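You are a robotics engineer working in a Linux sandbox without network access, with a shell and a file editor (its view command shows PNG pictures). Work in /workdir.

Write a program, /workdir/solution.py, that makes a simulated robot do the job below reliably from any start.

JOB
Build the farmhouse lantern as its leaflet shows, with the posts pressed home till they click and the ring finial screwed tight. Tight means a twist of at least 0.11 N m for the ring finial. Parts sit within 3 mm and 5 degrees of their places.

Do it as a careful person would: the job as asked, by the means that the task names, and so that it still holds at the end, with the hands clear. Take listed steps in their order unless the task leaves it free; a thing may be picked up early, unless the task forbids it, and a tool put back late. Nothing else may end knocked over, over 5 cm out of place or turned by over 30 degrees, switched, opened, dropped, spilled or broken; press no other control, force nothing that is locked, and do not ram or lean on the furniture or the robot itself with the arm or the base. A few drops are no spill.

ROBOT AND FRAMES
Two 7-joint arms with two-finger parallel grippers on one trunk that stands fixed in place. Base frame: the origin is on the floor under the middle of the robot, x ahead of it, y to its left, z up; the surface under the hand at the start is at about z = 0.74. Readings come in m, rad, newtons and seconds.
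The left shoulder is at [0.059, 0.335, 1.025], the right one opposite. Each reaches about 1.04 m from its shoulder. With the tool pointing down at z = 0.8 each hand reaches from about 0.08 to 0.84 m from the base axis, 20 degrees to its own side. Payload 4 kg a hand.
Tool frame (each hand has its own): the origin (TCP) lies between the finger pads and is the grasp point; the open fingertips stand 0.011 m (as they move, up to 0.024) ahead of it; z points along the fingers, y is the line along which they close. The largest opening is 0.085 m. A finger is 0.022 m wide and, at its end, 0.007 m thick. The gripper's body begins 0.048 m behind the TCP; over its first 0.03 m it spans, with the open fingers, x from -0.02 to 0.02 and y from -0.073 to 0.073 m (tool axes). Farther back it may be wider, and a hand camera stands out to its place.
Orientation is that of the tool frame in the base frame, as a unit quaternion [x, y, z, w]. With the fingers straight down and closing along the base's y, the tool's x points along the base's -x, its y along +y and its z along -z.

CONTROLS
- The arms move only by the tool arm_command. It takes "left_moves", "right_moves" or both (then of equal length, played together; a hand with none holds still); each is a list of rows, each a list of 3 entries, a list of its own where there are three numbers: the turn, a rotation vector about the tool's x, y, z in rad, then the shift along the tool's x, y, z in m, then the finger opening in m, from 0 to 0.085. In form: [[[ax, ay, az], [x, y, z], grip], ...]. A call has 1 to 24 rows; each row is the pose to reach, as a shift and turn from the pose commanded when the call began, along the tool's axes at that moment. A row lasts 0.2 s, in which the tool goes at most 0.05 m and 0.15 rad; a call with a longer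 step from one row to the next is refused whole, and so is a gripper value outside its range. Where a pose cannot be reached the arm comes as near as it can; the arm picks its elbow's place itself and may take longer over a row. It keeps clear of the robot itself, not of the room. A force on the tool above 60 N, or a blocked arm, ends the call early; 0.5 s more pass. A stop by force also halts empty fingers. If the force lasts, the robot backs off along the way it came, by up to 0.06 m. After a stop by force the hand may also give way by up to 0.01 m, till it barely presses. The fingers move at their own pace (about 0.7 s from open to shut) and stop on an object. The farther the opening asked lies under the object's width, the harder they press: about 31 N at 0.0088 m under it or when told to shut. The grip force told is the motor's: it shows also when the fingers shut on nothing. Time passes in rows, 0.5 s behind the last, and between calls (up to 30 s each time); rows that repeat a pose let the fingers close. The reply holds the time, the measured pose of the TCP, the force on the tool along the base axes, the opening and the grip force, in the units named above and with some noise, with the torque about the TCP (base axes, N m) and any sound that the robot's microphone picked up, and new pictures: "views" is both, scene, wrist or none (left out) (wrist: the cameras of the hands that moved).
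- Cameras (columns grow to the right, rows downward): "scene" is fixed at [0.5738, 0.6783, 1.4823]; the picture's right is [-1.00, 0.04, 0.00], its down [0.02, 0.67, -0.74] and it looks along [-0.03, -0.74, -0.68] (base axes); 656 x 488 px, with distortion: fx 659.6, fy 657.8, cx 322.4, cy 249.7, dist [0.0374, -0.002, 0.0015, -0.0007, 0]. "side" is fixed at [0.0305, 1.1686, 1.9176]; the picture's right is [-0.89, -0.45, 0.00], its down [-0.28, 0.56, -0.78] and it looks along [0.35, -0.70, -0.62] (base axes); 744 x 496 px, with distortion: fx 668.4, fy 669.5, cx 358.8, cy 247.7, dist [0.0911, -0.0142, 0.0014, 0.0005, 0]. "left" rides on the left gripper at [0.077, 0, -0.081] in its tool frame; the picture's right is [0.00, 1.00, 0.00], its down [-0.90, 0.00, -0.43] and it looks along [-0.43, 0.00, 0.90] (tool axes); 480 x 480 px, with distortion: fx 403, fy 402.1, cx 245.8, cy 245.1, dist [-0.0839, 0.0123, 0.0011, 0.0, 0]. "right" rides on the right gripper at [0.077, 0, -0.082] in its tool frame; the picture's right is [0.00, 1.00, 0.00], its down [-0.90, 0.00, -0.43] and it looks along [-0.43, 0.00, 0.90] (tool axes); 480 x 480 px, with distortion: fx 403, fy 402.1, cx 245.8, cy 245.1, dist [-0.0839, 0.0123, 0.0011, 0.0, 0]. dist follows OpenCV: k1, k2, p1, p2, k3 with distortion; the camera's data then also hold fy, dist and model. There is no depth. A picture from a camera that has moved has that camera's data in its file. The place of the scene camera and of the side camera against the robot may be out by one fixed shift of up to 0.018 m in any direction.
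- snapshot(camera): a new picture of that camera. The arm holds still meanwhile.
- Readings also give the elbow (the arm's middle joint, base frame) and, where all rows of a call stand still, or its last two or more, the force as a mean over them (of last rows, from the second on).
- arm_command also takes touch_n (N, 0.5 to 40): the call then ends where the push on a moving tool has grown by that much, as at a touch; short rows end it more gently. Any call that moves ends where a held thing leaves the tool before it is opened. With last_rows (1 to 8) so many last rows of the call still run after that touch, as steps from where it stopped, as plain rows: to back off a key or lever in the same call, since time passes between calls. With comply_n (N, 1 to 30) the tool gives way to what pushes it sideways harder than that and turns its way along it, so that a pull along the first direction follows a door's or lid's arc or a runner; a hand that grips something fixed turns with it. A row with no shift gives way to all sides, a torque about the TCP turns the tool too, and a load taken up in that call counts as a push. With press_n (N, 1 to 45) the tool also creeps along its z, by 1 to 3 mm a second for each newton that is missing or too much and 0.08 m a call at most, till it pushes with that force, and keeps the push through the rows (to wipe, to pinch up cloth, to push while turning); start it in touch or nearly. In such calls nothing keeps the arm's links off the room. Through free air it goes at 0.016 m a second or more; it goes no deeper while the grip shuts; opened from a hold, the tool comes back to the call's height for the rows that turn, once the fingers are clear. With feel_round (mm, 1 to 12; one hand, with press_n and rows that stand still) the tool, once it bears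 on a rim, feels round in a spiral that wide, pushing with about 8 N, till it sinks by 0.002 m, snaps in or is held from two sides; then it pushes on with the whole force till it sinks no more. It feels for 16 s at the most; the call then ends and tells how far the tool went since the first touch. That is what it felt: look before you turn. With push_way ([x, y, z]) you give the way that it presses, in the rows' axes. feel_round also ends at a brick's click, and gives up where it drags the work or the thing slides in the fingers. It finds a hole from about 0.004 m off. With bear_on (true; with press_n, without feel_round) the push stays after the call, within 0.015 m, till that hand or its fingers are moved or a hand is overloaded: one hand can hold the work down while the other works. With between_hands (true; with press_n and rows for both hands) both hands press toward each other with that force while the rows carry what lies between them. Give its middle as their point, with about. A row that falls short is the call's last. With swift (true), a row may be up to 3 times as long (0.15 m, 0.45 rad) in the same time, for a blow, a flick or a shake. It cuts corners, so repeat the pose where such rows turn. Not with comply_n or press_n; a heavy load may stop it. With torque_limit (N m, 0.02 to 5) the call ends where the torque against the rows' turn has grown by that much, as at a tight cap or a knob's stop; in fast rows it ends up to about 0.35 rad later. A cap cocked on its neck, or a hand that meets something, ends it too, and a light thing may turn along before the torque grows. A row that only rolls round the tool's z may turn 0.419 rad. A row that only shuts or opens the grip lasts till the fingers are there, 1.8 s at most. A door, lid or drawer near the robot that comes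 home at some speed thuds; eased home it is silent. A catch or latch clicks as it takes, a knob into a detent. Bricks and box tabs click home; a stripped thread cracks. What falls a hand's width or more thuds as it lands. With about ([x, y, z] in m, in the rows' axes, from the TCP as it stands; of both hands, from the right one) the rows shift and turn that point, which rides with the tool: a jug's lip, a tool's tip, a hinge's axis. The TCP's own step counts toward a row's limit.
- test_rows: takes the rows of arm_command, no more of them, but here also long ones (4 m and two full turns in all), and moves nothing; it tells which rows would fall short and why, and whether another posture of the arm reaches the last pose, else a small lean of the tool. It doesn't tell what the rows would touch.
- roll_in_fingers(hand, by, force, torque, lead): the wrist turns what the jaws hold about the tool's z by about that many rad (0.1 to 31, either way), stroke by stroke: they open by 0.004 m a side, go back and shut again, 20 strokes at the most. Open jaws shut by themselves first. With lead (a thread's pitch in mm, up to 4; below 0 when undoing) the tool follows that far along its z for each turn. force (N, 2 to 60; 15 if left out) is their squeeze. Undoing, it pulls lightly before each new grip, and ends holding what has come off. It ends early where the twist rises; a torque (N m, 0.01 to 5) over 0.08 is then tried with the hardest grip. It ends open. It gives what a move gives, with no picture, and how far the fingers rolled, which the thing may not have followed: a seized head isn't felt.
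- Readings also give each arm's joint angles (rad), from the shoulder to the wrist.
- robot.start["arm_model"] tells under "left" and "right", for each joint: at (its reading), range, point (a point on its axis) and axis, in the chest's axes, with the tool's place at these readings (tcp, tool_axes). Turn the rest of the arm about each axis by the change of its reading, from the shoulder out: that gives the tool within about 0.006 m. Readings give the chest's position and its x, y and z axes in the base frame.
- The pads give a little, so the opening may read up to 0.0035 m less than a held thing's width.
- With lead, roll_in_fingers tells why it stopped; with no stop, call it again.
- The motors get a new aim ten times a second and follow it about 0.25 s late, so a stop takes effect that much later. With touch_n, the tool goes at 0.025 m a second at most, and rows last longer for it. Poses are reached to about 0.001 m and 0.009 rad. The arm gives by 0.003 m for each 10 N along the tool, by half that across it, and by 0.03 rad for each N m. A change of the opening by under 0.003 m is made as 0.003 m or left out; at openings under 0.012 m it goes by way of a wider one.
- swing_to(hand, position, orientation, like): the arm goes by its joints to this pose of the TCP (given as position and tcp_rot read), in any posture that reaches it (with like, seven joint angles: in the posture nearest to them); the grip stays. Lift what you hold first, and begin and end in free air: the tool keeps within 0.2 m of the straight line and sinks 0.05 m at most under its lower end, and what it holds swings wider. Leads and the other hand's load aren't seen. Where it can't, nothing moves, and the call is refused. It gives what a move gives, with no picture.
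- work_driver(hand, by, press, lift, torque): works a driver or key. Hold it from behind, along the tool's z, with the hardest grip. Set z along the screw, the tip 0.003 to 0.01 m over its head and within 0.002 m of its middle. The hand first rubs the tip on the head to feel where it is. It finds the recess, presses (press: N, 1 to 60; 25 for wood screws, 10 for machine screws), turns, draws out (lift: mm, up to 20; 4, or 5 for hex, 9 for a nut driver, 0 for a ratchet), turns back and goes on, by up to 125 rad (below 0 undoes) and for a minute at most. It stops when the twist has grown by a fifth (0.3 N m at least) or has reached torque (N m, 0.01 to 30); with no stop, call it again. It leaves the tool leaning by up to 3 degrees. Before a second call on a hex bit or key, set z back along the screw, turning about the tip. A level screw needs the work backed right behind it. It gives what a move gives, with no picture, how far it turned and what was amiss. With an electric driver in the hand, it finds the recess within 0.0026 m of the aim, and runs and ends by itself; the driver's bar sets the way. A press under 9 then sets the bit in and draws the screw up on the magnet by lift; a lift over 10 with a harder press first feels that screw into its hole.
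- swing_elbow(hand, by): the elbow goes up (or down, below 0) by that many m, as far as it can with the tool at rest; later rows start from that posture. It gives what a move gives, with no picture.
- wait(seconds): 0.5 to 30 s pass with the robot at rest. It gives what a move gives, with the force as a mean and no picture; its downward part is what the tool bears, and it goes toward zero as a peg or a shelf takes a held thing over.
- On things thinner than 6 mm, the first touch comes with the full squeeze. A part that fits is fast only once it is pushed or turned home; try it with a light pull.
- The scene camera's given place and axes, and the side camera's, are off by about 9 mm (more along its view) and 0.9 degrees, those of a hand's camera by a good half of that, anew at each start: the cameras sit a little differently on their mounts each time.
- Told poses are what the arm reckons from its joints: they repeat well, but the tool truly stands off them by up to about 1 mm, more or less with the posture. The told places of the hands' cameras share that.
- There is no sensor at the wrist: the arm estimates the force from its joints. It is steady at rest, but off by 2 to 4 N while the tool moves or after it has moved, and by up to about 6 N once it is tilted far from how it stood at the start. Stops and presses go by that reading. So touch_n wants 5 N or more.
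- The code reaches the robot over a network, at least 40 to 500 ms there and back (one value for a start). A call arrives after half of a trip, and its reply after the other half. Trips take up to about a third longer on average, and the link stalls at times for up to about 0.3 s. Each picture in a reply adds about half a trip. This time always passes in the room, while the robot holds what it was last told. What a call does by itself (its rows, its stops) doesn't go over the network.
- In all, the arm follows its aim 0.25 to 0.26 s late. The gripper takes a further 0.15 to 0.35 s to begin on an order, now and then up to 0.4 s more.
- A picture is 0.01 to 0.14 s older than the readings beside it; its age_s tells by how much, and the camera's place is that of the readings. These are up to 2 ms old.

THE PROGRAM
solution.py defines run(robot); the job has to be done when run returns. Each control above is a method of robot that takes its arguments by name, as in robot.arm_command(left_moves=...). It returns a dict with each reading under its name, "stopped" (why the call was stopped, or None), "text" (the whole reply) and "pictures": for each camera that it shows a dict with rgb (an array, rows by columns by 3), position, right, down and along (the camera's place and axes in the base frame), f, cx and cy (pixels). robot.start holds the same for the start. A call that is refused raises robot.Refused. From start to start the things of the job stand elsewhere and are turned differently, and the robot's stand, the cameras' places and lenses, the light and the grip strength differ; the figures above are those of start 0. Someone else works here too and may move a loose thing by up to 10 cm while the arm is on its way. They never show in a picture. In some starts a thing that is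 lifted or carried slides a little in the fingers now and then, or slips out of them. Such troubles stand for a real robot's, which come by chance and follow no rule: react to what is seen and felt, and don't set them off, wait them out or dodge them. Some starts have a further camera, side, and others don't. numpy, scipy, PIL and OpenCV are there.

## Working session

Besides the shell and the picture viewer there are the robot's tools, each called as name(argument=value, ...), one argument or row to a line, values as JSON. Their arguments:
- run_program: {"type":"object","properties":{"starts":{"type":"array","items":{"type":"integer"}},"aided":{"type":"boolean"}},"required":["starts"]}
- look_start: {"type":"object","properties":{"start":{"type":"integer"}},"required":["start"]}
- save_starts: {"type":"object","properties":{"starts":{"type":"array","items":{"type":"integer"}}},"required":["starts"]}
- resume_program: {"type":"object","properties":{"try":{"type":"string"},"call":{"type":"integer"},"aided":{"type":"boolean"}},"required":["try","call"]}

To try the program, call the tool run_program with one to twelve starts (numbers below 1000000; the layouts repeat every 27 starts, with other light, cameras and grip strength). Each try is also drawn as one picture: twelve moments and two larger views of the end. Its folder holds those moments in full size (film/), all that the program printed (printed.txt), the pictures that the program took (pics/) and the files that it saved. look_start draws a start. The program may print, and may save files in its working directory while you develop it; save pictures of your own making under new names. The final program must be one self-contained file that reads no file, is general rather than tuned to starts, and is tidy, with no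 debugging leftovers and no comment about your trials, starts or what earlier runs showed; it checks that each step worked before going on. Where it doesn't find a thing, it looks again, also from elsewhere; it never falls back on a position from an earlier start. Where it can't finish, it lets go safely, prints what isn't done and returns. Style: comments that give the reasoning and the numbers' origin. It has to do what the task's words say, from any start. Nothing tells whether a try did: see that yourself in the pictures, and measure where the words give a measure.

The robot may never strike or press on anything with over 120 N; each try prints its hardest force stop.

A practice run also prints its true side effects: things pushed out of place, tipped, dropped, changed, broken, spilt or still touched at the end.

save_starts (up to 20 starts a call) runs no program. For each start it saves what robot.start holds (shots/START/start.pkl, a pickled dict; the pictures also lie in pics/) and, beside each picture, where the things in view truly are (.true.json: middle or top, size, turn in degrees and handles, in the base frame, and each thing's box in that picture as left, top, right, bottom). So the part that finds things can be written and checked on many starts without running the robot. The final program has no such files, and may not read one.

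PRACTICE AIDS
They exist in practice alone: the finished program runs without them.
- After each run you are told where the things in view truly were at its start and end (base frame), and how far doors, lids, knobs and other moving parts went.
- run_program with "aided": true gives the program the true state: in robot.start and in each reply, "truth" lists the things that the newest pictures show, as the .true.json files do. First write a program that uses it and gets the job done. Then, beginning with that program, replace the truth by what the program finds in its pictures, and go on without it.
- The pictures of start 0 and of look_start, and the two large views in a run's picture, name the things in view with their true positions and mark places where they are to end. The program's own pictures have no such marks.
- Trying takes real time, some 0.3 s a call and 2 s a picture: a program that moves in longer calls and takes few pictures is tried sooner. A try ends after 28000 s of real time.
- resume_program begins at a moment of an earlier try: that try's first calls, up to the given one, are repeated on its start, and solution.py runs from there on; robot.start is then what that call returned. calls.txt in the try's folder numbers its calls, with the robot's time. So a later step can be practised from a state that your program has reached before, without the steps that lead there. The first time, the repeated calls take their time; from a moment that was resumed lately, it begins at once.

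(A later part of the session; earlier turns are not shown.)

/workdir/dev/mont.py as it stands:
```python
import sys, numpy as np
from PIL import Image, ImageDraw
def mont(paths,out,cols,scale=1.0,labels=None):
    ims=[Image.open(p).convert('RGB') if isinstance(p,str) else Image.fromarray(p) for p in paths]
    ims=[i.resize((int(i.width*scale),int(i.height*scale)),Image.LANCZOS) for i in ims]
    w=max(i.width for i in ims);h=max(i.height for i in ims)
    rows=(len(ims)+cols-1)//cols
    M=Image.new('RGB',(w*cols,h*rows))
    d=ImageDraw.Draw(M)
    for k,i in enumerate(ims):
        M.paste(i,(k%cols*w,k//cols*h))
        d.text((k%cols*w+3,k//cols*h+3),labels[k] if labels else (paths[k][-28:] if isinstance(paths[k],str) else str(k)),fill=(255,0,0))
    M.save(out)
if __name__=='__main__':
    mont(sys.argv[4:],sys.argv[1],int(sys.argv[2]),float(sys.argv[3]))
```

View /workdir/tmp/b.png

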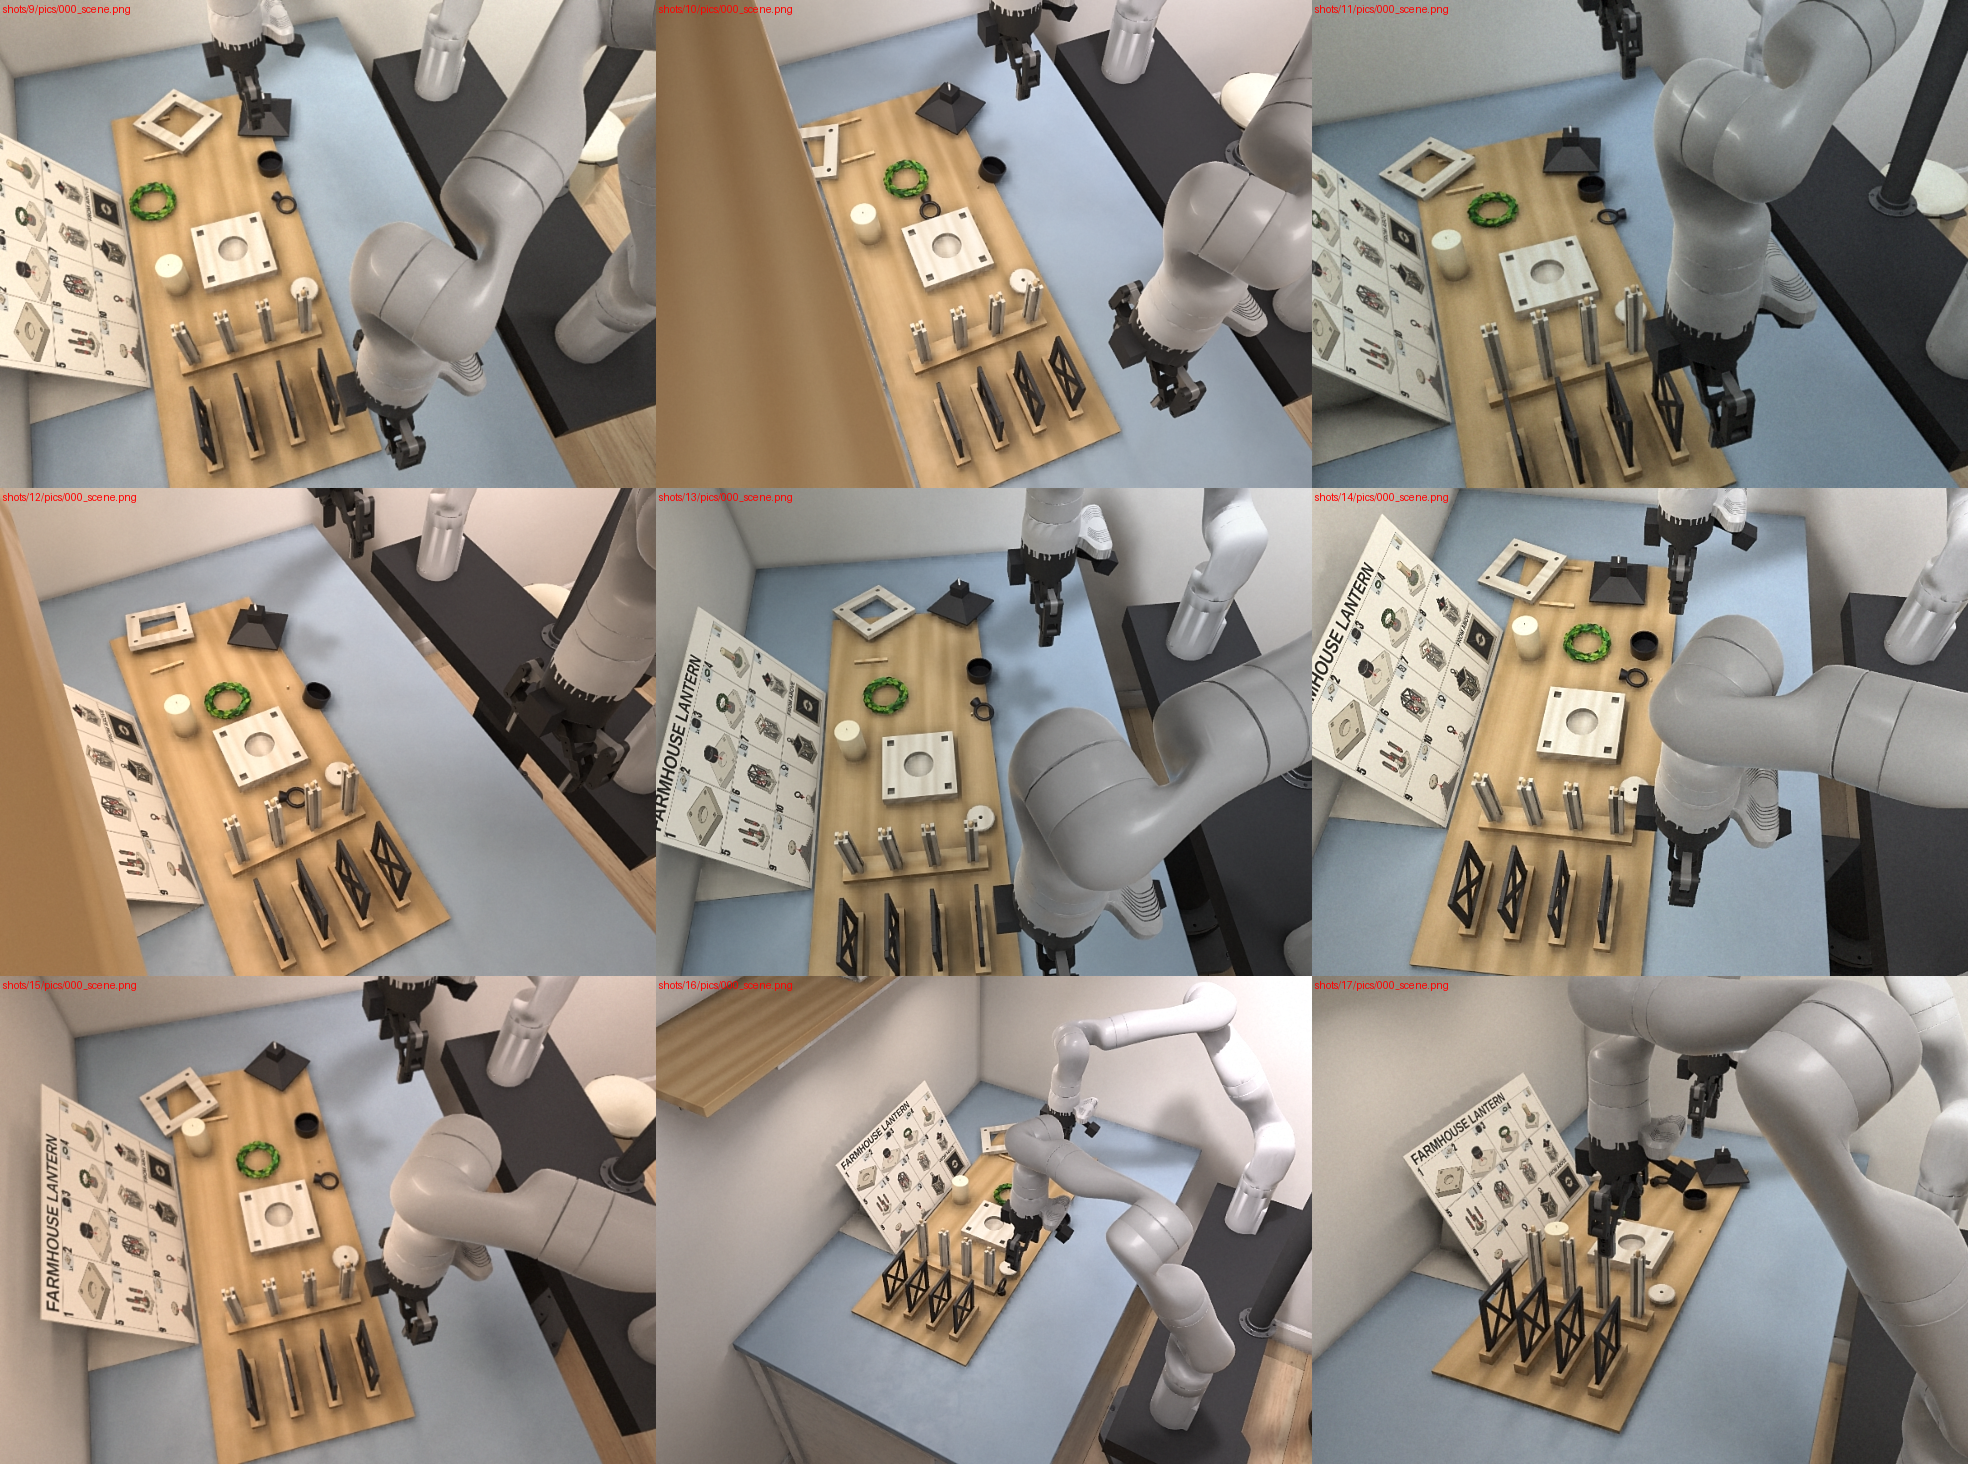

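```bash
cd /workdir; cat shots/15/pics/000_scene.true.json | head -c 3000; echo; python3 - <<'E'
import json,pickle
import numpy as np
L={}
for s in range(27):
    T={}
    for c in ['scene','side','left','right']:
        try: d=json.load(open(f'/workdir/shots/{s}/pics/000_{c}.true.json'))
        except: continue
        for t in d['things']: T[(t['name'],tuple(t['centre']))]=t
    seen={}
    for k,t in sorted(T.items()):
        seen.setdefault(t['name'],[]).append(t)
    L[s]=seen
    st=pickle.load(open(f'shots/{s}/start.pkl','rb'))
    if 'lantern base' not in seen: print(s, 'no base', list(seen)); continue
    if s<15: continue
    b=np.array(seen['lantern base'][0]['centre'])
    o=f"{s:2d} B{b[0]:.3f},{b[1]:.3f},{b[2]:.3f} y{seen['lantern base'][0]['yaw']:.0f}"
    for n,a in [('boxwood candle ring','W'),('candle holder','H'),('pillar candle','C'),('lantern roof','R'),('top frame','F'),('ring finial','f'),('roof disc','D')]:
        if n in seen:
            t=seen[n][0];c=t['centre']
            o+=f" {a}({(c[0]-b[0])*1000:.0f},{(c[1]-b[1])*1000:.0f},{c[2]*1000:.0f} y{t['yaw']:.0f} t{t['tilt']})"
    print(o, 'side' in st['pictures'])
pickle.dump(L,open('dev/layouts.pkl','wb'))
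print(set(n for s in L for n in L[s]))
print(set((n,tuple(t['size'])) for s in L for n in L[s] for t in L[s][n]))
for s in range(27):
    st=pickle.load(open(f'shots/{s}/start.pkl','rb'))
    print(s,st['left_position'],st['right_position'],st['chest position'],st['right_tcp_rot'],[ (c,p['f'],p['rgb'].shape[:2]) for c,p in st['pictures'].items()])
E
```

```text
{"time_s": 0.0, "things": [{"name": "candle holder", "centre": [0.555, -0.274, 0.762], "size": [0.054, 0.054, 0.026], "yaw": 149.0, "tilt": 0, "foot_top_z": [0.749, 0.775], "box": [294, 137, 319, 163]}, {"name": "boxwood candle ring", "centre": [0.675, -0.215, 0.757], "size": [0.092, 0.088, 0.016], "yaw": -131.0, "tilt": 0, "foot_top_z": [0.749, 0.765], "box": [236, 164, 280, 202]}, {"name": "pillar candle", "centre": [0.789, -0.276, 0.788], "size": [0.047, 0.047, 0.079], "yaw": -139.0, "tilt": 0, "foot_top_z": [0.749, 0.828], "box": [181, 142, 212, 182]}, {"name": "cross panel", "centre": [0.575, 0.255, 0.813], "size": [0.091, 0.006, 0.129], "yaw": -90.0, "tilt": 0, "foot_top_z": [0.749, 0.878], "box": [356, 342, 380, 415]}, {"name": "cross panel", "centre": [0.64, 0.255, 0.813], "size": [0.091, 0.006, 0.129], "yaw": -90.0, "tilt": 0, "foot_top_z": [0.749, 0.878], "box": [320, 352, 338, 425]}, {"name": "cross panel", "centre": [0.705, 0.255, 0.813], "size": [0.091, 0.006, 0.129], "yaw": -90.0, "tilt": 0, "foot_top_z": [0.749, 0.878], "box": [279, 362, 299, 435]}, {"name": "cross panel", "centre": [0.77, 0.255, 0.813], "size": [0.091, 0.006, 0.129], "yaw": -90.0, "tilt": 0, "foot_top_z": [0.749, 0.878], "box": [237, 372, 261, 445]}, {"name": "top frame", "centre": [0.818, -0.412, 0.759], "size": [0.136, 0.136, 0.012], "yaw": -159.0, "tilt": 8, "foot_top_z": [0.74, 0.778], "box": [139, 91, 219, 162]}, {"name": "lantern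 roof", "centre": [0.582, -0.465, 0.79], "size": [0.112, 0.112, 0.083], "yaw": 42.0, "tilt": 0, "foot_top_z": [0.749, 0.832], "box": [243, 65, 311, 116]}, {"name": "roof disc", "centre": [0.555, 0.053, 0.762], "size": [0.05, 0.05, 0.01], "yaw": -90.0, "tilt": 0, "foot_top_z": [0.757, 0.767], "box": [332, 269, 359, 293]}, {"name": "corner post", "centre": [0.575, 0.125, 0.83], "size": [0.02, 0.02, 0.152], "yaw": -90.0, "tilt": 0, "foot_top_z": [0.754, 0.906], "box": [339, 283, 355, 324]}, {"name": "corner post", "centre": [0.64, 0.125, 0.83], "size": [0.02, 0.02, 0.152], "yaw": -90.0, "tilt": 0, "foot_top_z": [0.754, 0.906], "box": [301, 292, 317, 333]}, {"name": "corner post", "centre": [0.705, 0.125, 0.83], "size": [0.02, 0.02, 0.152], "yaw": -90.0, "tilt": 0, "foot_top_z": [0.754, 0.906], "box": [261, 301, 282, 341]}, {"name": "corner post", "centre": [0.77, 0.125, 0.83], "size": [0.02, 0.02, 0.152], "yaw": -90.0, "tilt": 0, "foot_top_z": [0.754, 0.906], "box": [221, 310, 247, 349]}, {"name": "ring finial", "centre": [0.546, -0.129, 0.756], "size": [0.045, 0.022, 0.055], "yaw": -111.0, "tilt": 99, "foot_top_z": [0.741, 0.771], "box": [313, 196, 339, 214]}, {"name": "lantern project board", "centre": [0.68, -0.065, 0.754], "size": [0.84, 0.33, 0.029], "yaw": -90.0, "tilt": 0, "foot_top_z": [0.74, 0.769], "box": [165, 91, 415, 494]}]}
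15 no base ['boxwood candle ring', 'candle holder', 'corner post', 'cross panel', 'lantern project board', 'lantern roof', 'pillar candle', 'ring finial', 'roof disc', 'top frame']
16 B0.660,0.035,0.761 y-90 W(20,-135,757 y170 t0) H(-152,-110,760 y-124 t19) C(139,-55,788 y132 t0) R(-126,-326,790 y-180 t0) F(154,-354,759 y-59 t8) f(-122,190,776 y87 t0) D(-105,118,762 y-90 t0) True
17 B0.610,-0.115,0.761 y-90 W(84,-143,757 y36 t0) H(-67,-219,762 y88 t0) C(125,80,788 y-20 t0) R(-88,-368,790 y29 t0) F(170,-317,758 y119 t7) f(35,-280,756 y-23 t99) D(-105,118,762 y-90 t0) True
18 B0.610,-0.065,0.761 y-90 W(44,-138,757 y-92 t0) H(-63,-208,762 y-10 t0) C(130,-190,788 y-90 t0) R(-33,-403,790 y-163 t0) F(151,-358,760 y-40 t8) f(-143,192,756 y4 t99) D(-105,118,762 y-90 t0) True
19 B0.610,0.035,0.761 y-90 W(20,-190,757 y-90 t0) H(-73,-238,762 y-72 t0) C(119,-20,788 y147 t0) R(-108,-407,790 y-111 t0) F(171,-316,757 y-85 t8) f(-113,-66,756 y-76 t99) D(-105,118,762 y-90 t0) True
20 B0.610,-0.065,0.761 y-90 W(18,-145,757 y176 t0) H(-90,-190,762 y-90 t0) C(115,-146,788 y-119 t0) R(-123,-315,790 y-173 t0) F(133,-425,757 y-137 t8) f(-114,-98,758 y-25 t94) D(-105,118,762 y-90 t0) True
21 B0.610,-0.015,0.761 y-90 W(42,-186,757 y-96 t0) H(-90,-190,762 y-90 t0) C(148,-192,788 y4 t0) R(-113,-360,790 y-155 t0) F(133,-404,759 y-161 t5) f(-110,-118,776 y-90 t0) D(-105,118,762 y-90 t0) True
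22 B0.660,-0.065,0.761 y-90 W(20,-190,757 y-90 t0) H(-157,-227,759 y-109 t15) C(120,-102,788 y89 t0) R(-84,-438,788 y3 t10) F(123,-322,763 y-89 t0) f(-68,-108,756 y151 t99) D(-105,118,762 y-90 t0) True
23 B0.660,-0.065,0.761 y-90 W(20,-190,757 y-90 t0) H(-90,-190,762 y-90 t0) C(135,-123,788 y97 t0) R(-89,-384,790 y50 t0) F(163,-355,759 y145 t8) f(-153,-70,753 y-19 t106) D(-105,118,762 y-90 t0) True
24 B0.610,0.035,0.761 y-90 W(2,-155,757 y-136 t0) H(-114,-218,762 y-90 t0) C(137,-118,788 y-150 t0) R(-108,-362,790 y-62 t0) F(75,-334,763 y-172 t0) f(-123,-69,756 y-62 t99) D(-105,118,762 y-90 t0) True
25 B0.610,-0.115,0.761 y-90 W(33,-138,757 y-96 t0) H(-90,-190,762 y-90 t0) C(139,-13,788 y-152 t0) R(-133,-322,790 y-157 t0) F(104,-386,760 y-14 t4) f(100,-260,760 y-23 t89) D(-105,118,762 y-90 t0) True
26 B0.660,-0.065,0.761 y-90 W(59,-186,757 y-21 t0) H(6,-375,762 y131 t0) C(110,24,788 y-174 t0) R(-125,-374,790 y175 t0) F(154,-363,759 y46 t8) f(-64,-119,756 y84 t99) D(-105,118,762 y-90 t0) True
{'lantern project board', 'boxwood candle ring', 'corner post', 'cross panel', 'lantern roof', 'candle holder', 'roof disc', 'top frame', 'lantern base', 'pillar candle', 'ring finial'}
{('lantern roof', (0.112, 0.112, 0.083)), ('cross panel', (0.091, 0.006, 0.129)), ('roof disc', (0.05, 0.05, 0.01)), ('boxwood candle ring', (0.092, 0.088, 0.016)), ('top frame', (0.136, 0.136, 0.012)), ('candle holder', (0.054, 0.054, 0.026)), ('lantern base', (0.136, 0.136, 0.024)), ('lantern project board', (0.84, 0.33, 0.029)), ('pillar candle', (0.047, 0.047, 0.079)), ('ring finial', (0.045, 0.022, 0.055)), ('corner post', (0.02, 0.02, 0.152))}
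0 [0.4814, 0.2513, 1.0291] [0.5215, -0.1527, 1.0277] [0.0001, -0.0, 1.0248] [0.0, 1.0, 0.0, 0.001] [('scene', 659.6, (488, 656)), ('right', 403.0, (480, 480)), ('left', 403.0, (480, 480)), ('side', 668.4, (496, 744))]
1 [0.454, 0.2984, 1.0886] [0.4388, -0.1385, 1.0816] [-0.0, -0.0001, 1.0248] [0.0, 1.0, 0.001, 0.0] [('scene', 659.6, (488, 656)), ('right', 403.0, (480, 480)), ('left', 403.0, (480, 480)), ('side', 668.4, (496, 744))]
2 [0.4198, 0.1877, 1.0943] [0.5, -0.2141, 1.0489] [0.0001, -0.0, 1.0248] [0.0, 1.0, 0.001, 0.001] [('scene', 659.6, (488, 656)), ('right', 403.0, (480, 480)), ('left', 403.0, (480, 480)), ('side', 668.4, (496, 744))]
3 [0.5084, 0.3672, 1.0881] [0.452, -0.0822, 1.1001] [-0.0, -0.0001, 1.0247] [-0.001, 1.0, 0.0, -0.001] [('scene', 522.1, (488, 656)), ('right', 403.0, (480, 480)), ('left', 403.0, (480, 480)), ('side', 668.4, (496, 744))]
4 [0.4916, 0.2321, 1.0266] [0.4493, -0.0968, 1.0597] [0.0001, -0.0001, 1.0248] [-0.001, 1.0, 0.0, 0.0] [('scene', 609.2, (488, 656)), ('right', 403.0, (480, 480)), ('left', 403.0, (480, 480)), ('side', 647.1, (496, 744))]
5 [0.4772, 0.2605, 1.0573] [0.5194, -0.1591, 1.0089] [-0.0, 0.0, 1.0247] [-0.001, 1.0, 0.002, 0.0] [('scene', 659.6, (488, 656)), ('right', 403.0, (480, 480)), ('left', 403.0, (480, 480)), ('side', 588.8, (496, 744))]
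6 [0.4973, 0.3816, 1.0973] [0.527, -0.1306, 0.9972] [-0.0001, 0.0, 1.0248] [-0.001, 1.0, 0.002, -0.001] [('scene', 647.5, (488, 656)), ('right', 403.0, (480, 480)), ('left', 403.0, (480, 480)), ('side', 668.4, (496, 744))]
7 [0.4332, 0.1542, 1.0828] [0.4691, -0.2741, 1.0884] [-0.0001, 0.0, 1.0248] [0.0, 1.0, 0.0, 0.0] [('scene', 536.5, (488, 656)), ('right', 403.0, (480, 480)), ('left', 403.0, (480, 480)), ('side', 668.4, (496, 744))]
8 [0.4578, 0.2936, 1.0597] [0.4992, -0.2156, 1.0406] [-0.0, 0.0001, 1.0248] [0.0, 1.0, 0.001, 0.001] [('scene', 659.6, (488, 656)), ('right', 403.0, (480, 480)), ('left', 403.0, (480, 480)), ('side', 668.4, (496, 744))]
9 [0.4942, 0.4045, 1.0176] [0.5261, -0.1331, 1.0052] [-0.0001, -0.0001, 1.0249] [0.001, 1.0, -0.001, -0.001] [('scene', 557.9, (488, 656)), ('right', 403.0, (480, 480)), ('left', 403.0, (480, 480)), ('side', 600.7, (496, 744))]
10 [0.4952, 0.3841, 1.046] [0.4421, -0.1247, 1.0426] [-0.0, 0.0, 1.025] [0.0, 1.0, -0.001, -0.001] [('scene', 587.9, (488, 656)), ('right', 403.0, (480, 480)), ('left', 403.0, (480, 480)), ('side', 668.4, (496, 744))]
11 [0.5389, 0.4162, 1.0052] [0.4419, -0.1264, 1.0719] [-0.0, 0.0, 1.0248] [-0.001, 1.0, 0.0, 0.0] [('scene', 643.8, (488, 656)), ('right', 403.0, (480, 480)), ('left', 403.0, (480, 480)), ('side', 668.4, (496, 744))]
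12 [0.4208, 0.3442, 1.0711] [0.4462, -0.111, 1.0889] [-0.0001, 0.0001, 1.0247] [-0.001, 1.0, 0.0, 0.0] [('scene', 533.8, (488, 656)), ('right', 403.0, (480, 480)), ('left', 403.0, (480, 480)), ('side', 668.4, (496, 744))]
13 [0.5119, 0.3387, 1.0809] [0.4403, -0.1332, 1.0589] [0.0001, -0.0001, 1.0247] [-0.001, 1.0, 0.0, 0.0] [('scene', 564.1, (488, 656)), ('right', 403.0, (480, 480)), ('left', 403.0, (480, 480)), ('side', 668.4, (496, 744))]
14 [0.483, 0.2492, 1.0219] [0.5156, -0.1705, 1.0112] [0.0001, 0.0, 1.0248] [-0.002, 1.0, 0.0, 0.0] [('scene', 615.5, (488, 656)), ('right', 403.0, (480, 480)), ('left', 403.0, (480, 480)), ('side', 668.4, (496, 744))]
15 [0.5333, 0.23, 0.9948] [0.4472, -0.1069, 1.102] [0.0, 0.0, 1.0249] [0.0, 1.0, 0.0, 0.001] [('scene', 525.7, (488, 656)), ('right', 403.0, (480, 480)), ('left', 403.0, (480, 480)), ('side', 471.3, (496, 744))]
16 [0.4494, 0.3057, 1.0419] [0.5379, -0.0772, 1.0014] [-0.0, -0.0001, 1.0249] [0.0, 1.0, 0.0, 0.0] [('scene', 659.6, (488, 656)), ('right', 403.0, (480, 480)), ('left', 403.0, (480, 480)), ('side', 668.4, (496, 744))]
17 [0.4938, 0.2281, 1.0547] [0.5019, -0.2085, 1.0172] [-0.0, 0.0, 1.0248] [0.0, 1.0, 0.0, 0.0] [('scene', 659.6, (488, 656)), ('right', 403.0, (480, 480)), ('left', 403.0, (480, 480)), ('side', 668.4, (496, 744))]
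18 [0.4793, 0.2555, 1.0404] [0.5137, -0.1735, 1.0043] [0.0001, 0.0001, 1.0246] [-0.001, 1.0, 0.0, 0.0] [('scene', 659.6, (488, 656)), ('right', 403.0, (480, 480)), ('left', 403.0, (480, 480)), ('side', 524.3, (496, 744))]
19 [0.4507, 0.3041, 1.0391] [0.3748, -0.0318, 1.0178] [-0.0001, -0.0, 1.0246] [0.0, 1.0, 0.0, 0.0] [('scene', 514.6, (488, 656)), ('right', 403.0, (480, 480)), ('left', 403.0, (480, 480)), ('side', 637.5, (496, 744))]
20 [0.5167, 0.3551, 1.0058] [0.5312, -0.1163, 1.0007] [-0.0, -0.0001, 1.0249] [0.0, 1.0, 0.0, 0.0] [('scene', 659.6, (488, 656)), ('right', 403.0, (480, 480)), ('left', 403.0, (480, 480)), ('side', 668.4, (496, 744))]
21 [0.4914, 0.3897, 1.0112] [0.4385, -0.1385, 1.0553] [-0.0, -0.0001, 1.0246] [0.0, 1.0, 0.0, 0.0] [('scene', 659.6, (488, 656)), ('right', 403.0, (480, 480)), ('left', 403.0, (480, 480)), ('side', 668.4, (496, 744))]
22 [0.4645, 0.2832, 1.0519] [0.4347, -0.1501, 1.093] [0.0, 0.0001, 1.0248] [0.0, 1.0, 0.0, 0.0] [('scene', 513.4, (488, 656)), ('right', 403.0, (480, 480)), ('left', 403.0, (480, 480)), ('side', 574.8, (496, 744))]
23 [0.4805, 0.2539, 0.9998] [0.5261, -0.1352, 1.0154] [0.0001, 0.0, 1.0248] [0.0, 1.0, 0.001, 0.001] [('scene', 570.8, (488, 656)), ('right', 403.0, (480, 480)), ('left', 403.0, (480, 480)), ('side', 668.4, (496, 744))]
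24 [0.4794, 0.3943, 1.0002] [0.5329, -0.106, 1.0194] [0.0001, 0.0001, 1.0247] [0.0, 1.0, 0.0, 0.0] [('scene', 495.1, (488, 656)), ('right', 403.0, (480, 480)), ('left', 403.0, (480, 480)), ('side', 644.2, (496, 744))]
25 [0.5142, 0.176, 0.9963] [0.521, -0.155, 1.0322] [0.0, 0.0001, 1.0248] [0.0, 1.0, 0.0, 0.0] [('scene', 520.4, (488, 656)), ('right', 403.0, (480, 480)), ('left', 403.0, (480, 480)), ('side', 599.6, (496, 744))]
26 [0.429, 0.1655, 1.0599] [0.4948, -0.2248, 1.001] [0.0001, 0.0002, 1.0247] [-0.001, 1.0, -0.001, 0.001] [('scene', 659.6, (488, 656)), ('right', 403.0, (480, 480)), ('left', 403.0, (480, 480)), ('side', 668.4, (496, 744))]
```

View /workdir/tmp/c.png

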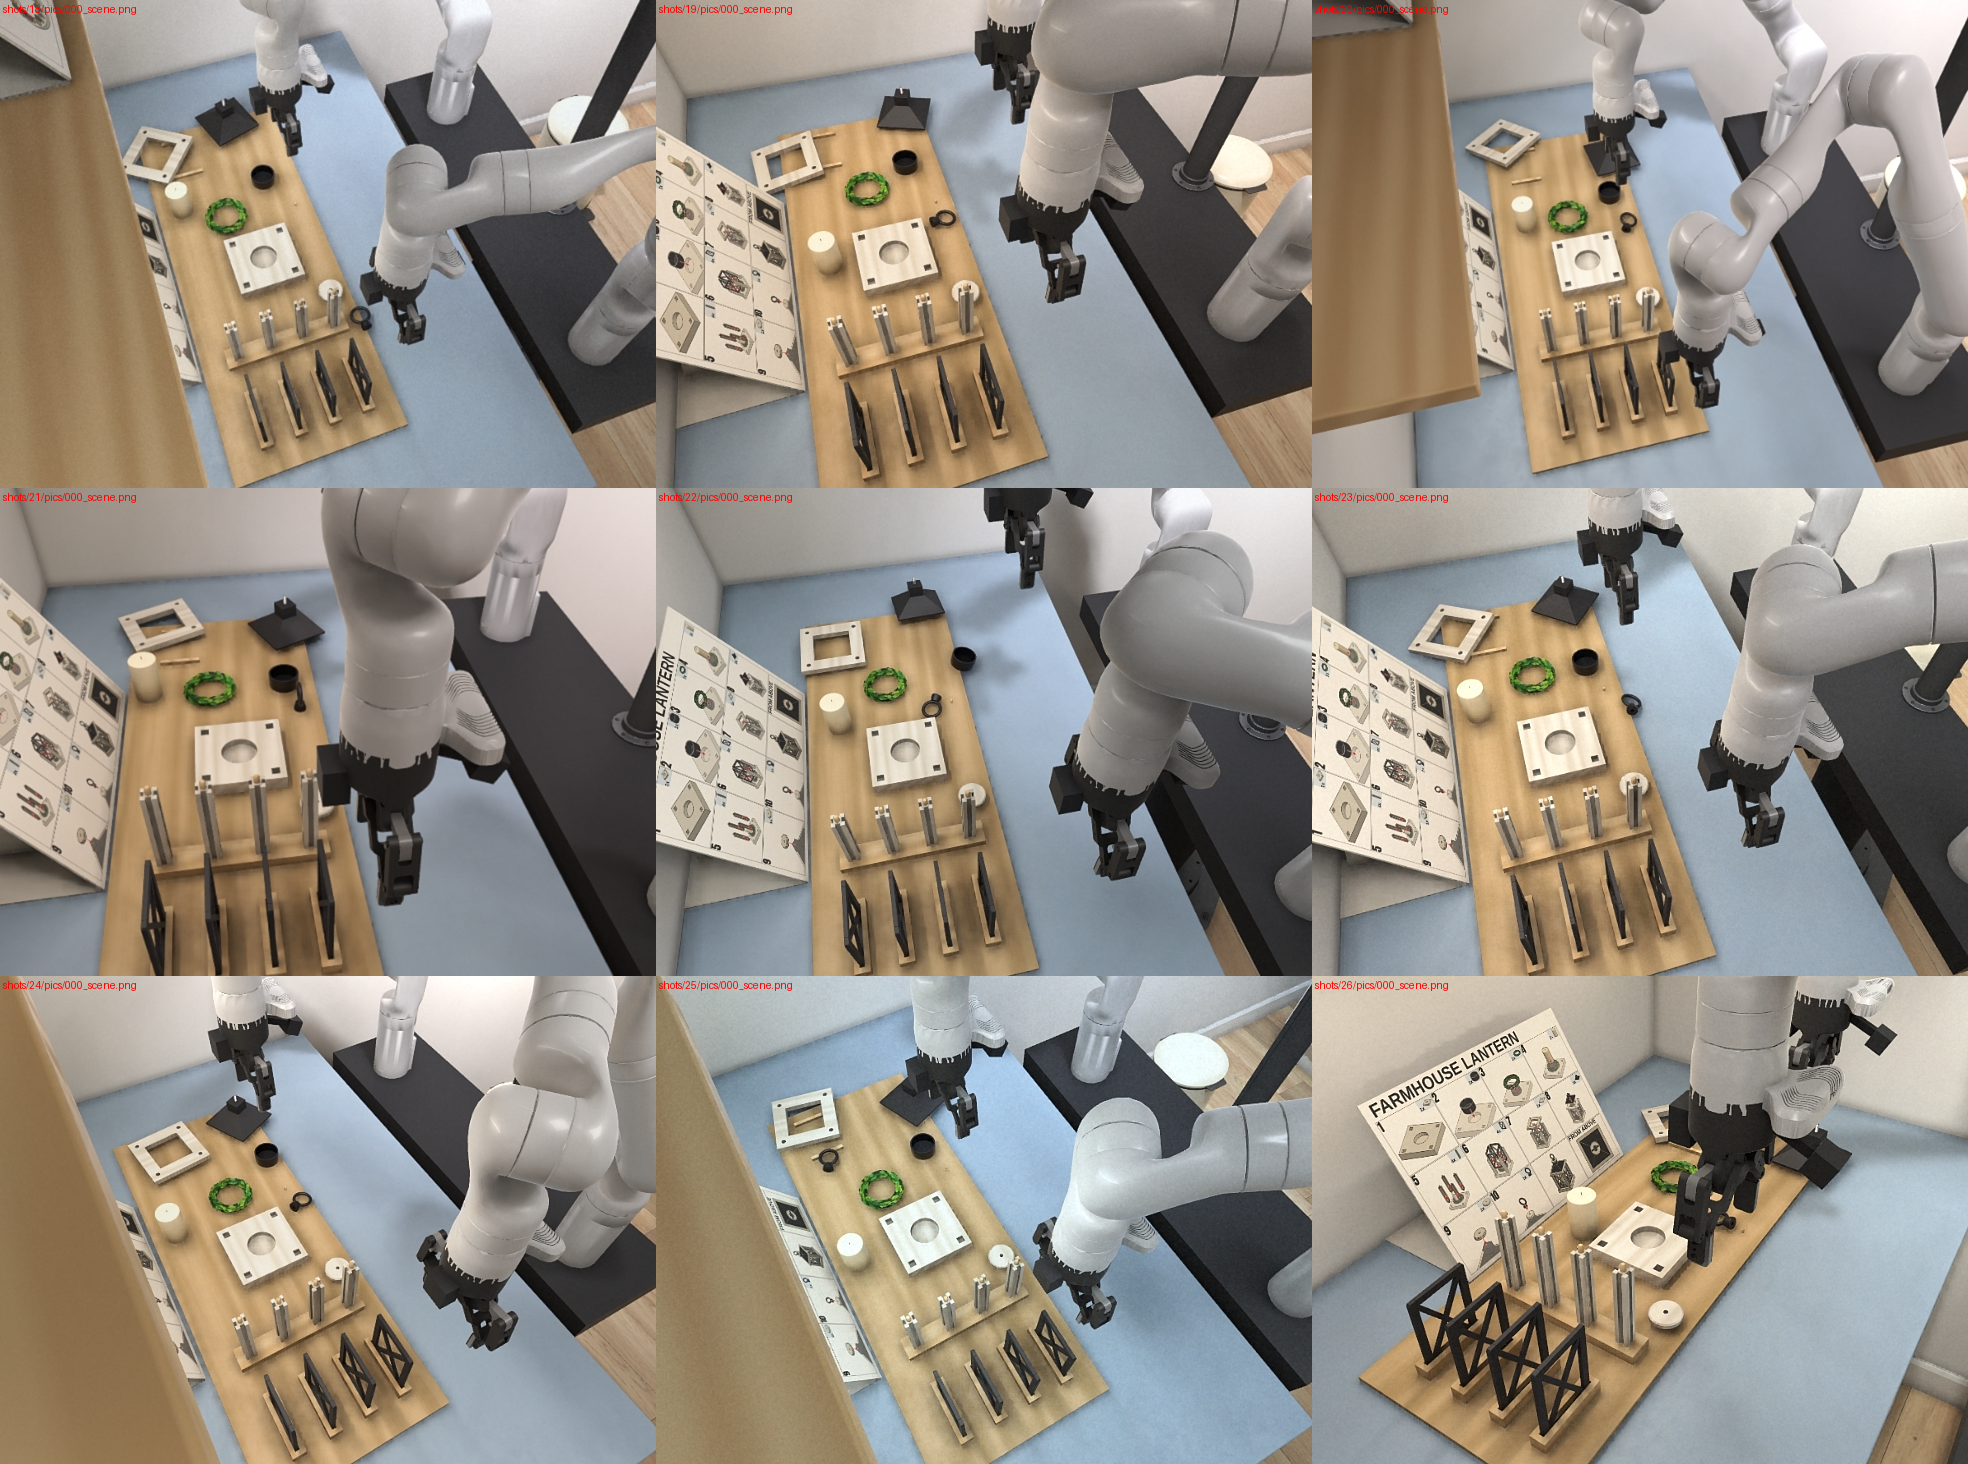

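```bash
cd /workdir; cat > dev/explib.py <<'E'
import numpy as np, pickle, time
from scipy.spatial.transform import Rotation as Rot
DOWN=np.array([[-1.,0,0],[0,1,0],[0,0,-1]])
def rz(a): return Rot.from_euler('z',a,degrees=True).as_matrix()
def ry(a): return Rot.from_euler('y',a,degrees=True).as_matrix()
def rx(a): return Rot.from_euler('x',a,degrees=True).as_matrix()
CAMP=np.array([0.077,0,-0.0815]); CAMA=np.array([-0.431,0,0.902])
class Arm:
    def __init__(s,robot,hand):
        s.r=robot;s.h=hand;s.last=robot.start;s.sync();s.g=min(0.085,robot.start[hand+'_opening'])
    def meas(s):
        return np.array(s.last[s.h+'_position']),Rot.from_quat(s.last[s.h+'_tcp_rot']).as_matrix()
    def sync(s): s.p,s.R=s.meas()
    def go(s,p=None,R=None,g=None,step=0.045,astep=0.14,hold=0,**kw):
        p=s.p if p is None else np.array(p,float);R=s.R if R is None else R
        if g is not None: s.g=g
        while True:
            d=s.R.T@(p-s.p);w=Rot.from_matrix(s.R.T@R).as_rotvec()
            n=max(1,int(np.ceil(np.linalg.norm(d)/step)),int(np.ceil(np.linalg.norm(w)/astep)))
            m=min(n,24-hold)
            rows=[[list(w*k/n),list(d*k/n),s.g] for k in range(1,m+1)]
            if m==n: rows+=[rows[-1]]*hold
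            s.last=s.r.arm_command(**{s.h+'_moves':rows},**kw)
            if s.last['stopped']:
                print('STOP',s.last['stopped']);s.sync();return s.last
            s.p=s.p+s.R@(d*m/n);s.R=s.R@Rot.from_rotvec(w*m/n).as_matrix()
            if m==n: return s.last
    def look(s,target,dist,R,name=None):
        cam=np.array(target)-R@CAMA*dist
        s.go(cam-R@CAMP,R,hold=1)
        return s.snap(name)
    def snap(s,name=None):
        r=s.r.snapshot(camera=s.h)
        s.last=r
        SHOTS.append((name,s.h,{k:v for k,v in r.items()}))
        p,R=s.meas()
        print(name,'err',np.round((p-s.p)*1000,1),np.round(np.degrees(Rot.from_matrix(s.R.T@R).as_rotvec()),2),r[s.h+'_joint angles'],'t',r['t'])
        return r
SHOTS=[]
def dump(): pickle.dump(SHOTS,open('shots.pkl','wb'))
E
cat dev/explib.py > solution.py; cat >> solution.py <<'E'
def run(robot):
    L=Arm(robot,'left');Rr=Arm(robot,'right')
    print(robot.start['text'])
    L.go([0.45,0.4,1.1])
    print(L.last['text'])
    # leaflet
    for i,(y,z,x) in enumerate([(-0.05,0.88,0.93),(0.07,0.94,0.97),(-0.05,0.94,0.97),(-0.17,0.94,0.97),(0.07,0.81,0.89),(-0.05,0.81,0.89),(-0.17,0.81,0.89)]):
        d=0.42 if i==0 else 0.25
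        Rr.look([x,y,z],d,ry(-22)@DOWN,'leaf%d'%i)
    print(Rr.last['text'])
    dump()
E
```

```text
(no output)
```

run_program(
  starts=[0],
  aided=true,
)

```text
start 0: the program crashed; ended at 5 s after 3 calls; force stops 0; side effects: none; picture: runs/003_start0/film.png
truly, at the start (base frame, m): candle holder middle [0.534, -0.257, 0.762], turned 81.0 degrees; boxwood candle ring middle [0.68, -0.255, 0.757], turned -90.0 degrees; pillar candle middle [0.789, -0.156, 0.788], turned 70.0 degrees; cross panel middle [0.575, 0.255, 0.813], turned -90.0 degrees; cross panel middle [0.64, 0.255, 0.813], turned -90.0 degrees; cross panel middle [0.705, 0.255, 0.813], turned -90.0 degrees; cross panel middle [0.77, 0.255, 0.813], turned -90.0 degrees; top frame middle [0.833, -0.427, 0.757], turned 83.0 degrees; lantern roof middle [0.561, -0.389, 0.79], turned 15.0 degrees; roof disc middle [0.555, 0.053, 0.762], turned -90.0 degrees; corner post middle [0.575, 0.125, 0.83], turned -90.0 degrees; corner post middle [0.64, 0.125, 0.83], turned -90.0 degrees; corner post middle [0.705, 0.125, 0.83], turned -90.0 degrees; corner post middle [0.77, 0.125, 0.83], turned -90.0 degrees; ring finial middle [0.659, -0.176, 0.756], turned -23.0 degrees; lantern base middle [0.66, -0.065, 0.761], turned -90.0 degrees
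truly, at the end (base frame, m): candle holder middle [0.534, -0.257, 0.762], turned 81.0 degrees; boxwood candle ring middle [0.68, -0.255, 0.757], turned -90.0 degrees; pillar candle middle [0.789, -0.156, 0.788], turned 70.0 degrees; cross panel middle [0.575, 0.255, 0.813], turned -90.0 degrees; cross panel middle [0.64, 0.255, 0.813], turned -90.0 degrees; cross panel middle [0.705, 0.255, 0.813], turned -90.0 degrees; cross panel middle [0.77, 0.255, 0.813], turned -90.0 degrees; top frame middle [0.833, -0.427, 0.757], turned 83.0 degrees; lantern roof middle [0.561, -0.389, 0.79], turned 15.0 degrees; roof disc middle [0.555, 0.053, 0.762], turned -90.0 degrees; corner post middle [0.575, 0.125, 0.83], turned -90.0 degrees; corner post middle [0.64, 0.125, 0.83], turned -90.0 degrees; corner post middle [0.705, 0.125, 0.83], turned -90.0 degrees; corner post middle [0.77, 0.125, 0.83], turned -90.0 degrees; ring finial middle [0.659, -0.176, 0.756], turned -23.0 degrees; lantern base middle [0.66, -0.065, 0.761], turned -90.0 degrees
t: 0.0
left_position: [0.4814, 0.2513, 1.0291]
left_tcp_rot: [0.0, 1.0, 0.0, 0.0]
left_force: [0.0, 0.0, 0.0]
left_moment: [0.0, 0.0, 0.0]
left_opening: 0.0852
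left_gripper_force: 0.0
left_joint angles: [-0.166, 0.349, -0.49, 1.534, 0.169, 1.3, 2.798]
left_elbow: [0.1981, 0.359, 1.4211]
right_position: [0.5215, -0.1527, 1.0277]
right_tcp_rot: [0.0, 1.0, 0.0, 0.001]
right_force: [0.0, 0.0, 0.0]
right_moment: [0.0, 0.0, 0.0]
right_opening: 0.0852
right_gripper_force: 0.1
right_joint angles: [-0.016, 0.543, -0.661, 1.302, 0.328, 1.403, 2.513]
right_elbow: [0.274, -0.3399, 1.387]
chest position: [0.0001, -0.0, 1.0248]
chest axes: [[1.0, 0.0, 0.0], [0.0, 1.0, 0.0], [0.0, 0.0, 1.0]]
t: 2.4
left_position: [0.4499, 0.3992, 1.0998]
left_tcp_rot: [0.0, 1.0, 0.0, 0.0]
left_force: [1.4, -1.2, -0.3]
left_moment: [0.1, 0.19, -0.2]
left_opening: 0.0852
left_gripper_force: 0.0
left_joint angles: [-0.855, 0.321, -0.949, 1.44, 0.26, 1.513, 3.058]
left_elbow: [0.1382, 0.432, 1.426]
right_position: [0.5215, -0.1527, 1.0276]
right_tcp_rot: [0.0, 1.0, 0.0, 0.001]
right_force: [0.7, -1.0, -0.7]
right_moment: [0.14, 0.08, 0.0]
right_opening: 0.0852
right_gripper_force: 0.1
right_joint angles: [-0.016, 0.543, -0.661, 1.302, 0.328, 1.403, 2.513]
right_elbow: [0.274, -0.3399, 1.387]
left joints allow a turn about the tool's z of: [0.698, -6.283]
chest position: [0.0001, -0.0, 1.0248]
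chest axes: [[1.0, 0.0, 0.0], [0.0, 1.0, 0.0], [0.0, 0.0, 1.0]]
Traceback (most recent call last):
  File "solution.py", line 49, in run
    Rr.look([x,y,z],d,ry(-22)@DOWN,'leaf%d'%i)
    ~~~~~~~^^^^^^^^^^^^^^^^^^^^^^^^^^^^^^^^^^^
  File "solution.py", line 31, in look
    return s.snap(name)
           ~~~~~~^^^^^^
  File "solution.py", line 36, in snap
    p,R=s.meas()
        ~~~~~~^^
  File "solution.py", line 12, in meas
    return np.array(s.last[s.h+'_position']),Rot.from_quat(s.last[s.h+'_tcp_rot']).as_matrix()
                    ~~~~~~^^^^^^^^^^^^^^^^^
KeyError: 'right_position'
```

```bash
cd /workdir; python3 - <<'E'
s=open('dev/explib.py').read()
s=s.replace("""        s.last=r
        SHOTS.append((name,s.h,{k:v for k,v in r.items()}))""","""        SHOTS.append((name,s.h,dict(s.last),dict(r)))""").replace("r[s.h+'_joint angles'],'t',r['t'])","s.last[s.h+'_joint angles'],'t',s.last['t'])")
open('dev/explib.py','w').write(s)
E
cat dev/explib.py > solution.py; cat >> solution.py <<'E'
def run(robot):
    L=Arm(robot,'left');Rr=Arm(robot,'right')
    L.go([0.45,0.4,1.1])
    for i,(y,z,x) in enumerate([(-0.05,0.88,0.93),(0.07,0.94,0.97),(-0.05,0.94,0.97),(-0.17,0.94,0.97),(0.07,0.81,0.89),(-0.05,0.81,0.89),(-0.17,0.81,0.89)]):
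        d=0.45 if i==0 else 0.25
        r=Rr.look([x,y,z],d,ry(-22)@DOWN,'leaf%d'%i)
    print(r['text'],list(r))
    print(Rr.last['text'])
    dump()
E
ls runs/*; cat runs/003_start0/calls.txt
```

```text
calls.txt
film
film.png
pics
printed.txt
solution.py
1 2.4 s arm_command
2 4.6 s arm_command
3 4.7 s snapshot
```

run_program(
  starts=[0],
  aided=true,
)

```text
start 0: the program ran to its end; ended at 15 s after 15 calls; force stops 0; side effects: none; picture: runs/004_start0/film.png
truly, at the start (base frame, m): candle holder middle [0.534, -0.257, 0.762], turned 81.0 degrees; boxwood candle ring middle [0.68, -0.255, 0.757], turned -90.0 degrees; pillar candle middle [0.789, -0.156, 0.788], turned 70.0 degrees; cross panel middle [0.575, 0.255, 0.813], turned -90.0 degrees; cross panel middle [0.64, 0.255, 0.813], turned -90.0 degrees; cross panel middle [0.705, 0.255, 0.813], turned -90.0 degrees; cross panel middle [0.77, 0.255, 0.813], turned -90.0 degrees; top frame middle [0.833, -0.427, 0.757], turned 83.0 degrees; lantern roof middle [0.561, -0.389, 0.79], turned 15.0 degrees; roof disc middle [0.555, 0.053, 0.762], turned -90.0 degrees; corner post middle [0.575, 0.125, 0.83], turned -90.0 degrees; corner post middle [0.64, 0.125, 0.83], turned -90.0 degrees; corner post middle [0.705, 0.125, 0.83], turned -90.0 degrees; corner post middle [0.77, 0.125, 0.83], turned -90.0 degrees; ring finial middle [0.659, -0.176, 0.756], turned -23.0 degrees; lantern base middle [0.66, -0.065, 0.761], turned -90.0 degrees
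truly, at the end (base frame, m): candle holder middle [0.534, -0.257, 0.762], turned 81.0 degrees; boxwood candle ring middle [0.68, -0.255, 0.757], turned -90.0 degrees; pillar candle middle [0.789, -0.156, 0.788], turned 70.0 degrees; cross panel middle [0.575, 0.255, 0.813], turned -90.0 degrees; cross panel middle [0.64, 0.255, 0.813], turned -90.0 degrees; cross panel middle [0.705, 0.255, 0.813], turned -90.0 degrees; cross panel middle [0.77, 0.255, 0.813], turned -90.0 degrees; top frame middle [0.833, -0.427, 0.757], turned 83.0 degrees; lantern roof middle [0.561, -0.389, 0.79], turned 15.0 degrees; roof disc middle [0.555, 0.053, 0.762], turned -90.0 degrees; corner post middle [0.575, 0.125, 0.83], turned -90.0 degrees; corner post middle [0.64, 0.125, 0.83], turned -90.0 degrees; corner post middle [0.705, 0.125, 0.83], turned -90.0 degrees; corner post middle [0.77, 0.125, 0.83], turned -90.0 degrees; ring finial middle [0.659, -0.176, 0.756], turned -23.0 degrees; lantern base middle [0.66, -0.065, 0.761], turned -90.0 degrees
leaf0 err [-0.3  0.2 -0.7] [ 0.11  0.21 -0.02] [0.379, 0.822, -0.52, 0.442, 0.614, 1.604, 2.576] t 4.3
leaf1 err [-161.2 -102.6   63.3] [-0.11 -0.15  0.02] [0.476, 0.991, -0.476, 0.084, 0.644, 1.73, 2.686] t 5.9
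leaf2 err [-161.5 -103.3   63.3] [-0.22 -0.37  0.04] [0.133, 0.738, -0.555, 0.667, 0.545, 1.45, 2.679] t 7.7
leaf3 err [-161.2 -102.9   62.6] [-0.22 -0.37  0.04] [-0.133, 0.668, -0.599, 0.819, 0.471, 1.361, 2.843] t 9.3
leaf4 err [-160.7 -102.8   62.8] [-0.11 -0.37  0.02] [0.311, 0.695, -0.499, 1.176, 0.625, 1.08, 2.251] t 11.6
leaf5 err [-160.7 -102.7   62.7] [-0.22 -0.37  0.04] [0.033, 0.578, -0.546, 1.4, 0.571, 0.937, 2.414] t 13.2
leaf6 err [-160.3 -102.6   62.8] [-0.22 -0.37  0.04] [-0.267, 0.527, -0.607, 1.503, 0.499, 0.855, 2.656] t 14.9
taken ['stopped', 'text', 'taken', 'truth', 'pictures']
t: 14.9
left_position: [0.4506, 0.3995, 1.1002]
left_tcp_rot: [0.0, 1.0, 0.001, 0.0]
left_force: [-0.9, -1.4, 0.0]
left_moment: [0.15, -0.11, -0.39]
left_opening: 0.0852
left_gripper_force: 0.0
left_joint angles: [-0.85, 0.321, -0.942, 1.436, 0.26, 1.515, 3.06]
left_elbow: [0.138, 0.4309, 1.426]
right_position: [0.6472, -0.2726, 0.9948]
right_tcp_rot: [0.0, 0.981, 0.002, 0.194]
right_force: [0.7, -0.5, -2.3]
right_moment: [0.0, -0.09, 0.04]
right_opening: 0.0852
right_gripper_force: 0.1
right_joint angles: [-0.267, 0.527, -0.607, 1.503, 0.499, 0.855, 2.656]
right_elbow: [0.2587, -0.3909, 1.39]
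right joints allow a turn about the tool's z of: [6.283, -0.698]
chest position: [0.0001, -0.0, 1.0248]
chest axes: [[1.0, -0.0001, 0.0], [0.0001, 1.0, 0.0], [0.0, 0.0, 1.0]]
```

```bash
cd /workdir; ls runs/004_start0 runs/004_start0/pics; python3 dev/mont.py tmp/a.png 3 1.3 $(ls runs/004_start0/pics/*right.png | tail -7 | head -6)
```

```text
runs/004_start0:
calls.txt
film
film.png
pics
printed.txt
shots.pkl
solution.py

runs/004_start0/pics:
000_left.json
000_left.png
000_right.json
000_right.png
000_scene.json
000_scene.png
000_side.json
000_side.png
003_right.json
003_right.png
006_right.json
006_right.png
008_right.json
008_right.png
010_right.json
010_right.png
013_right.json
013_right.png
015_right.json
015_right.png
017_right.json
017_right.png
```

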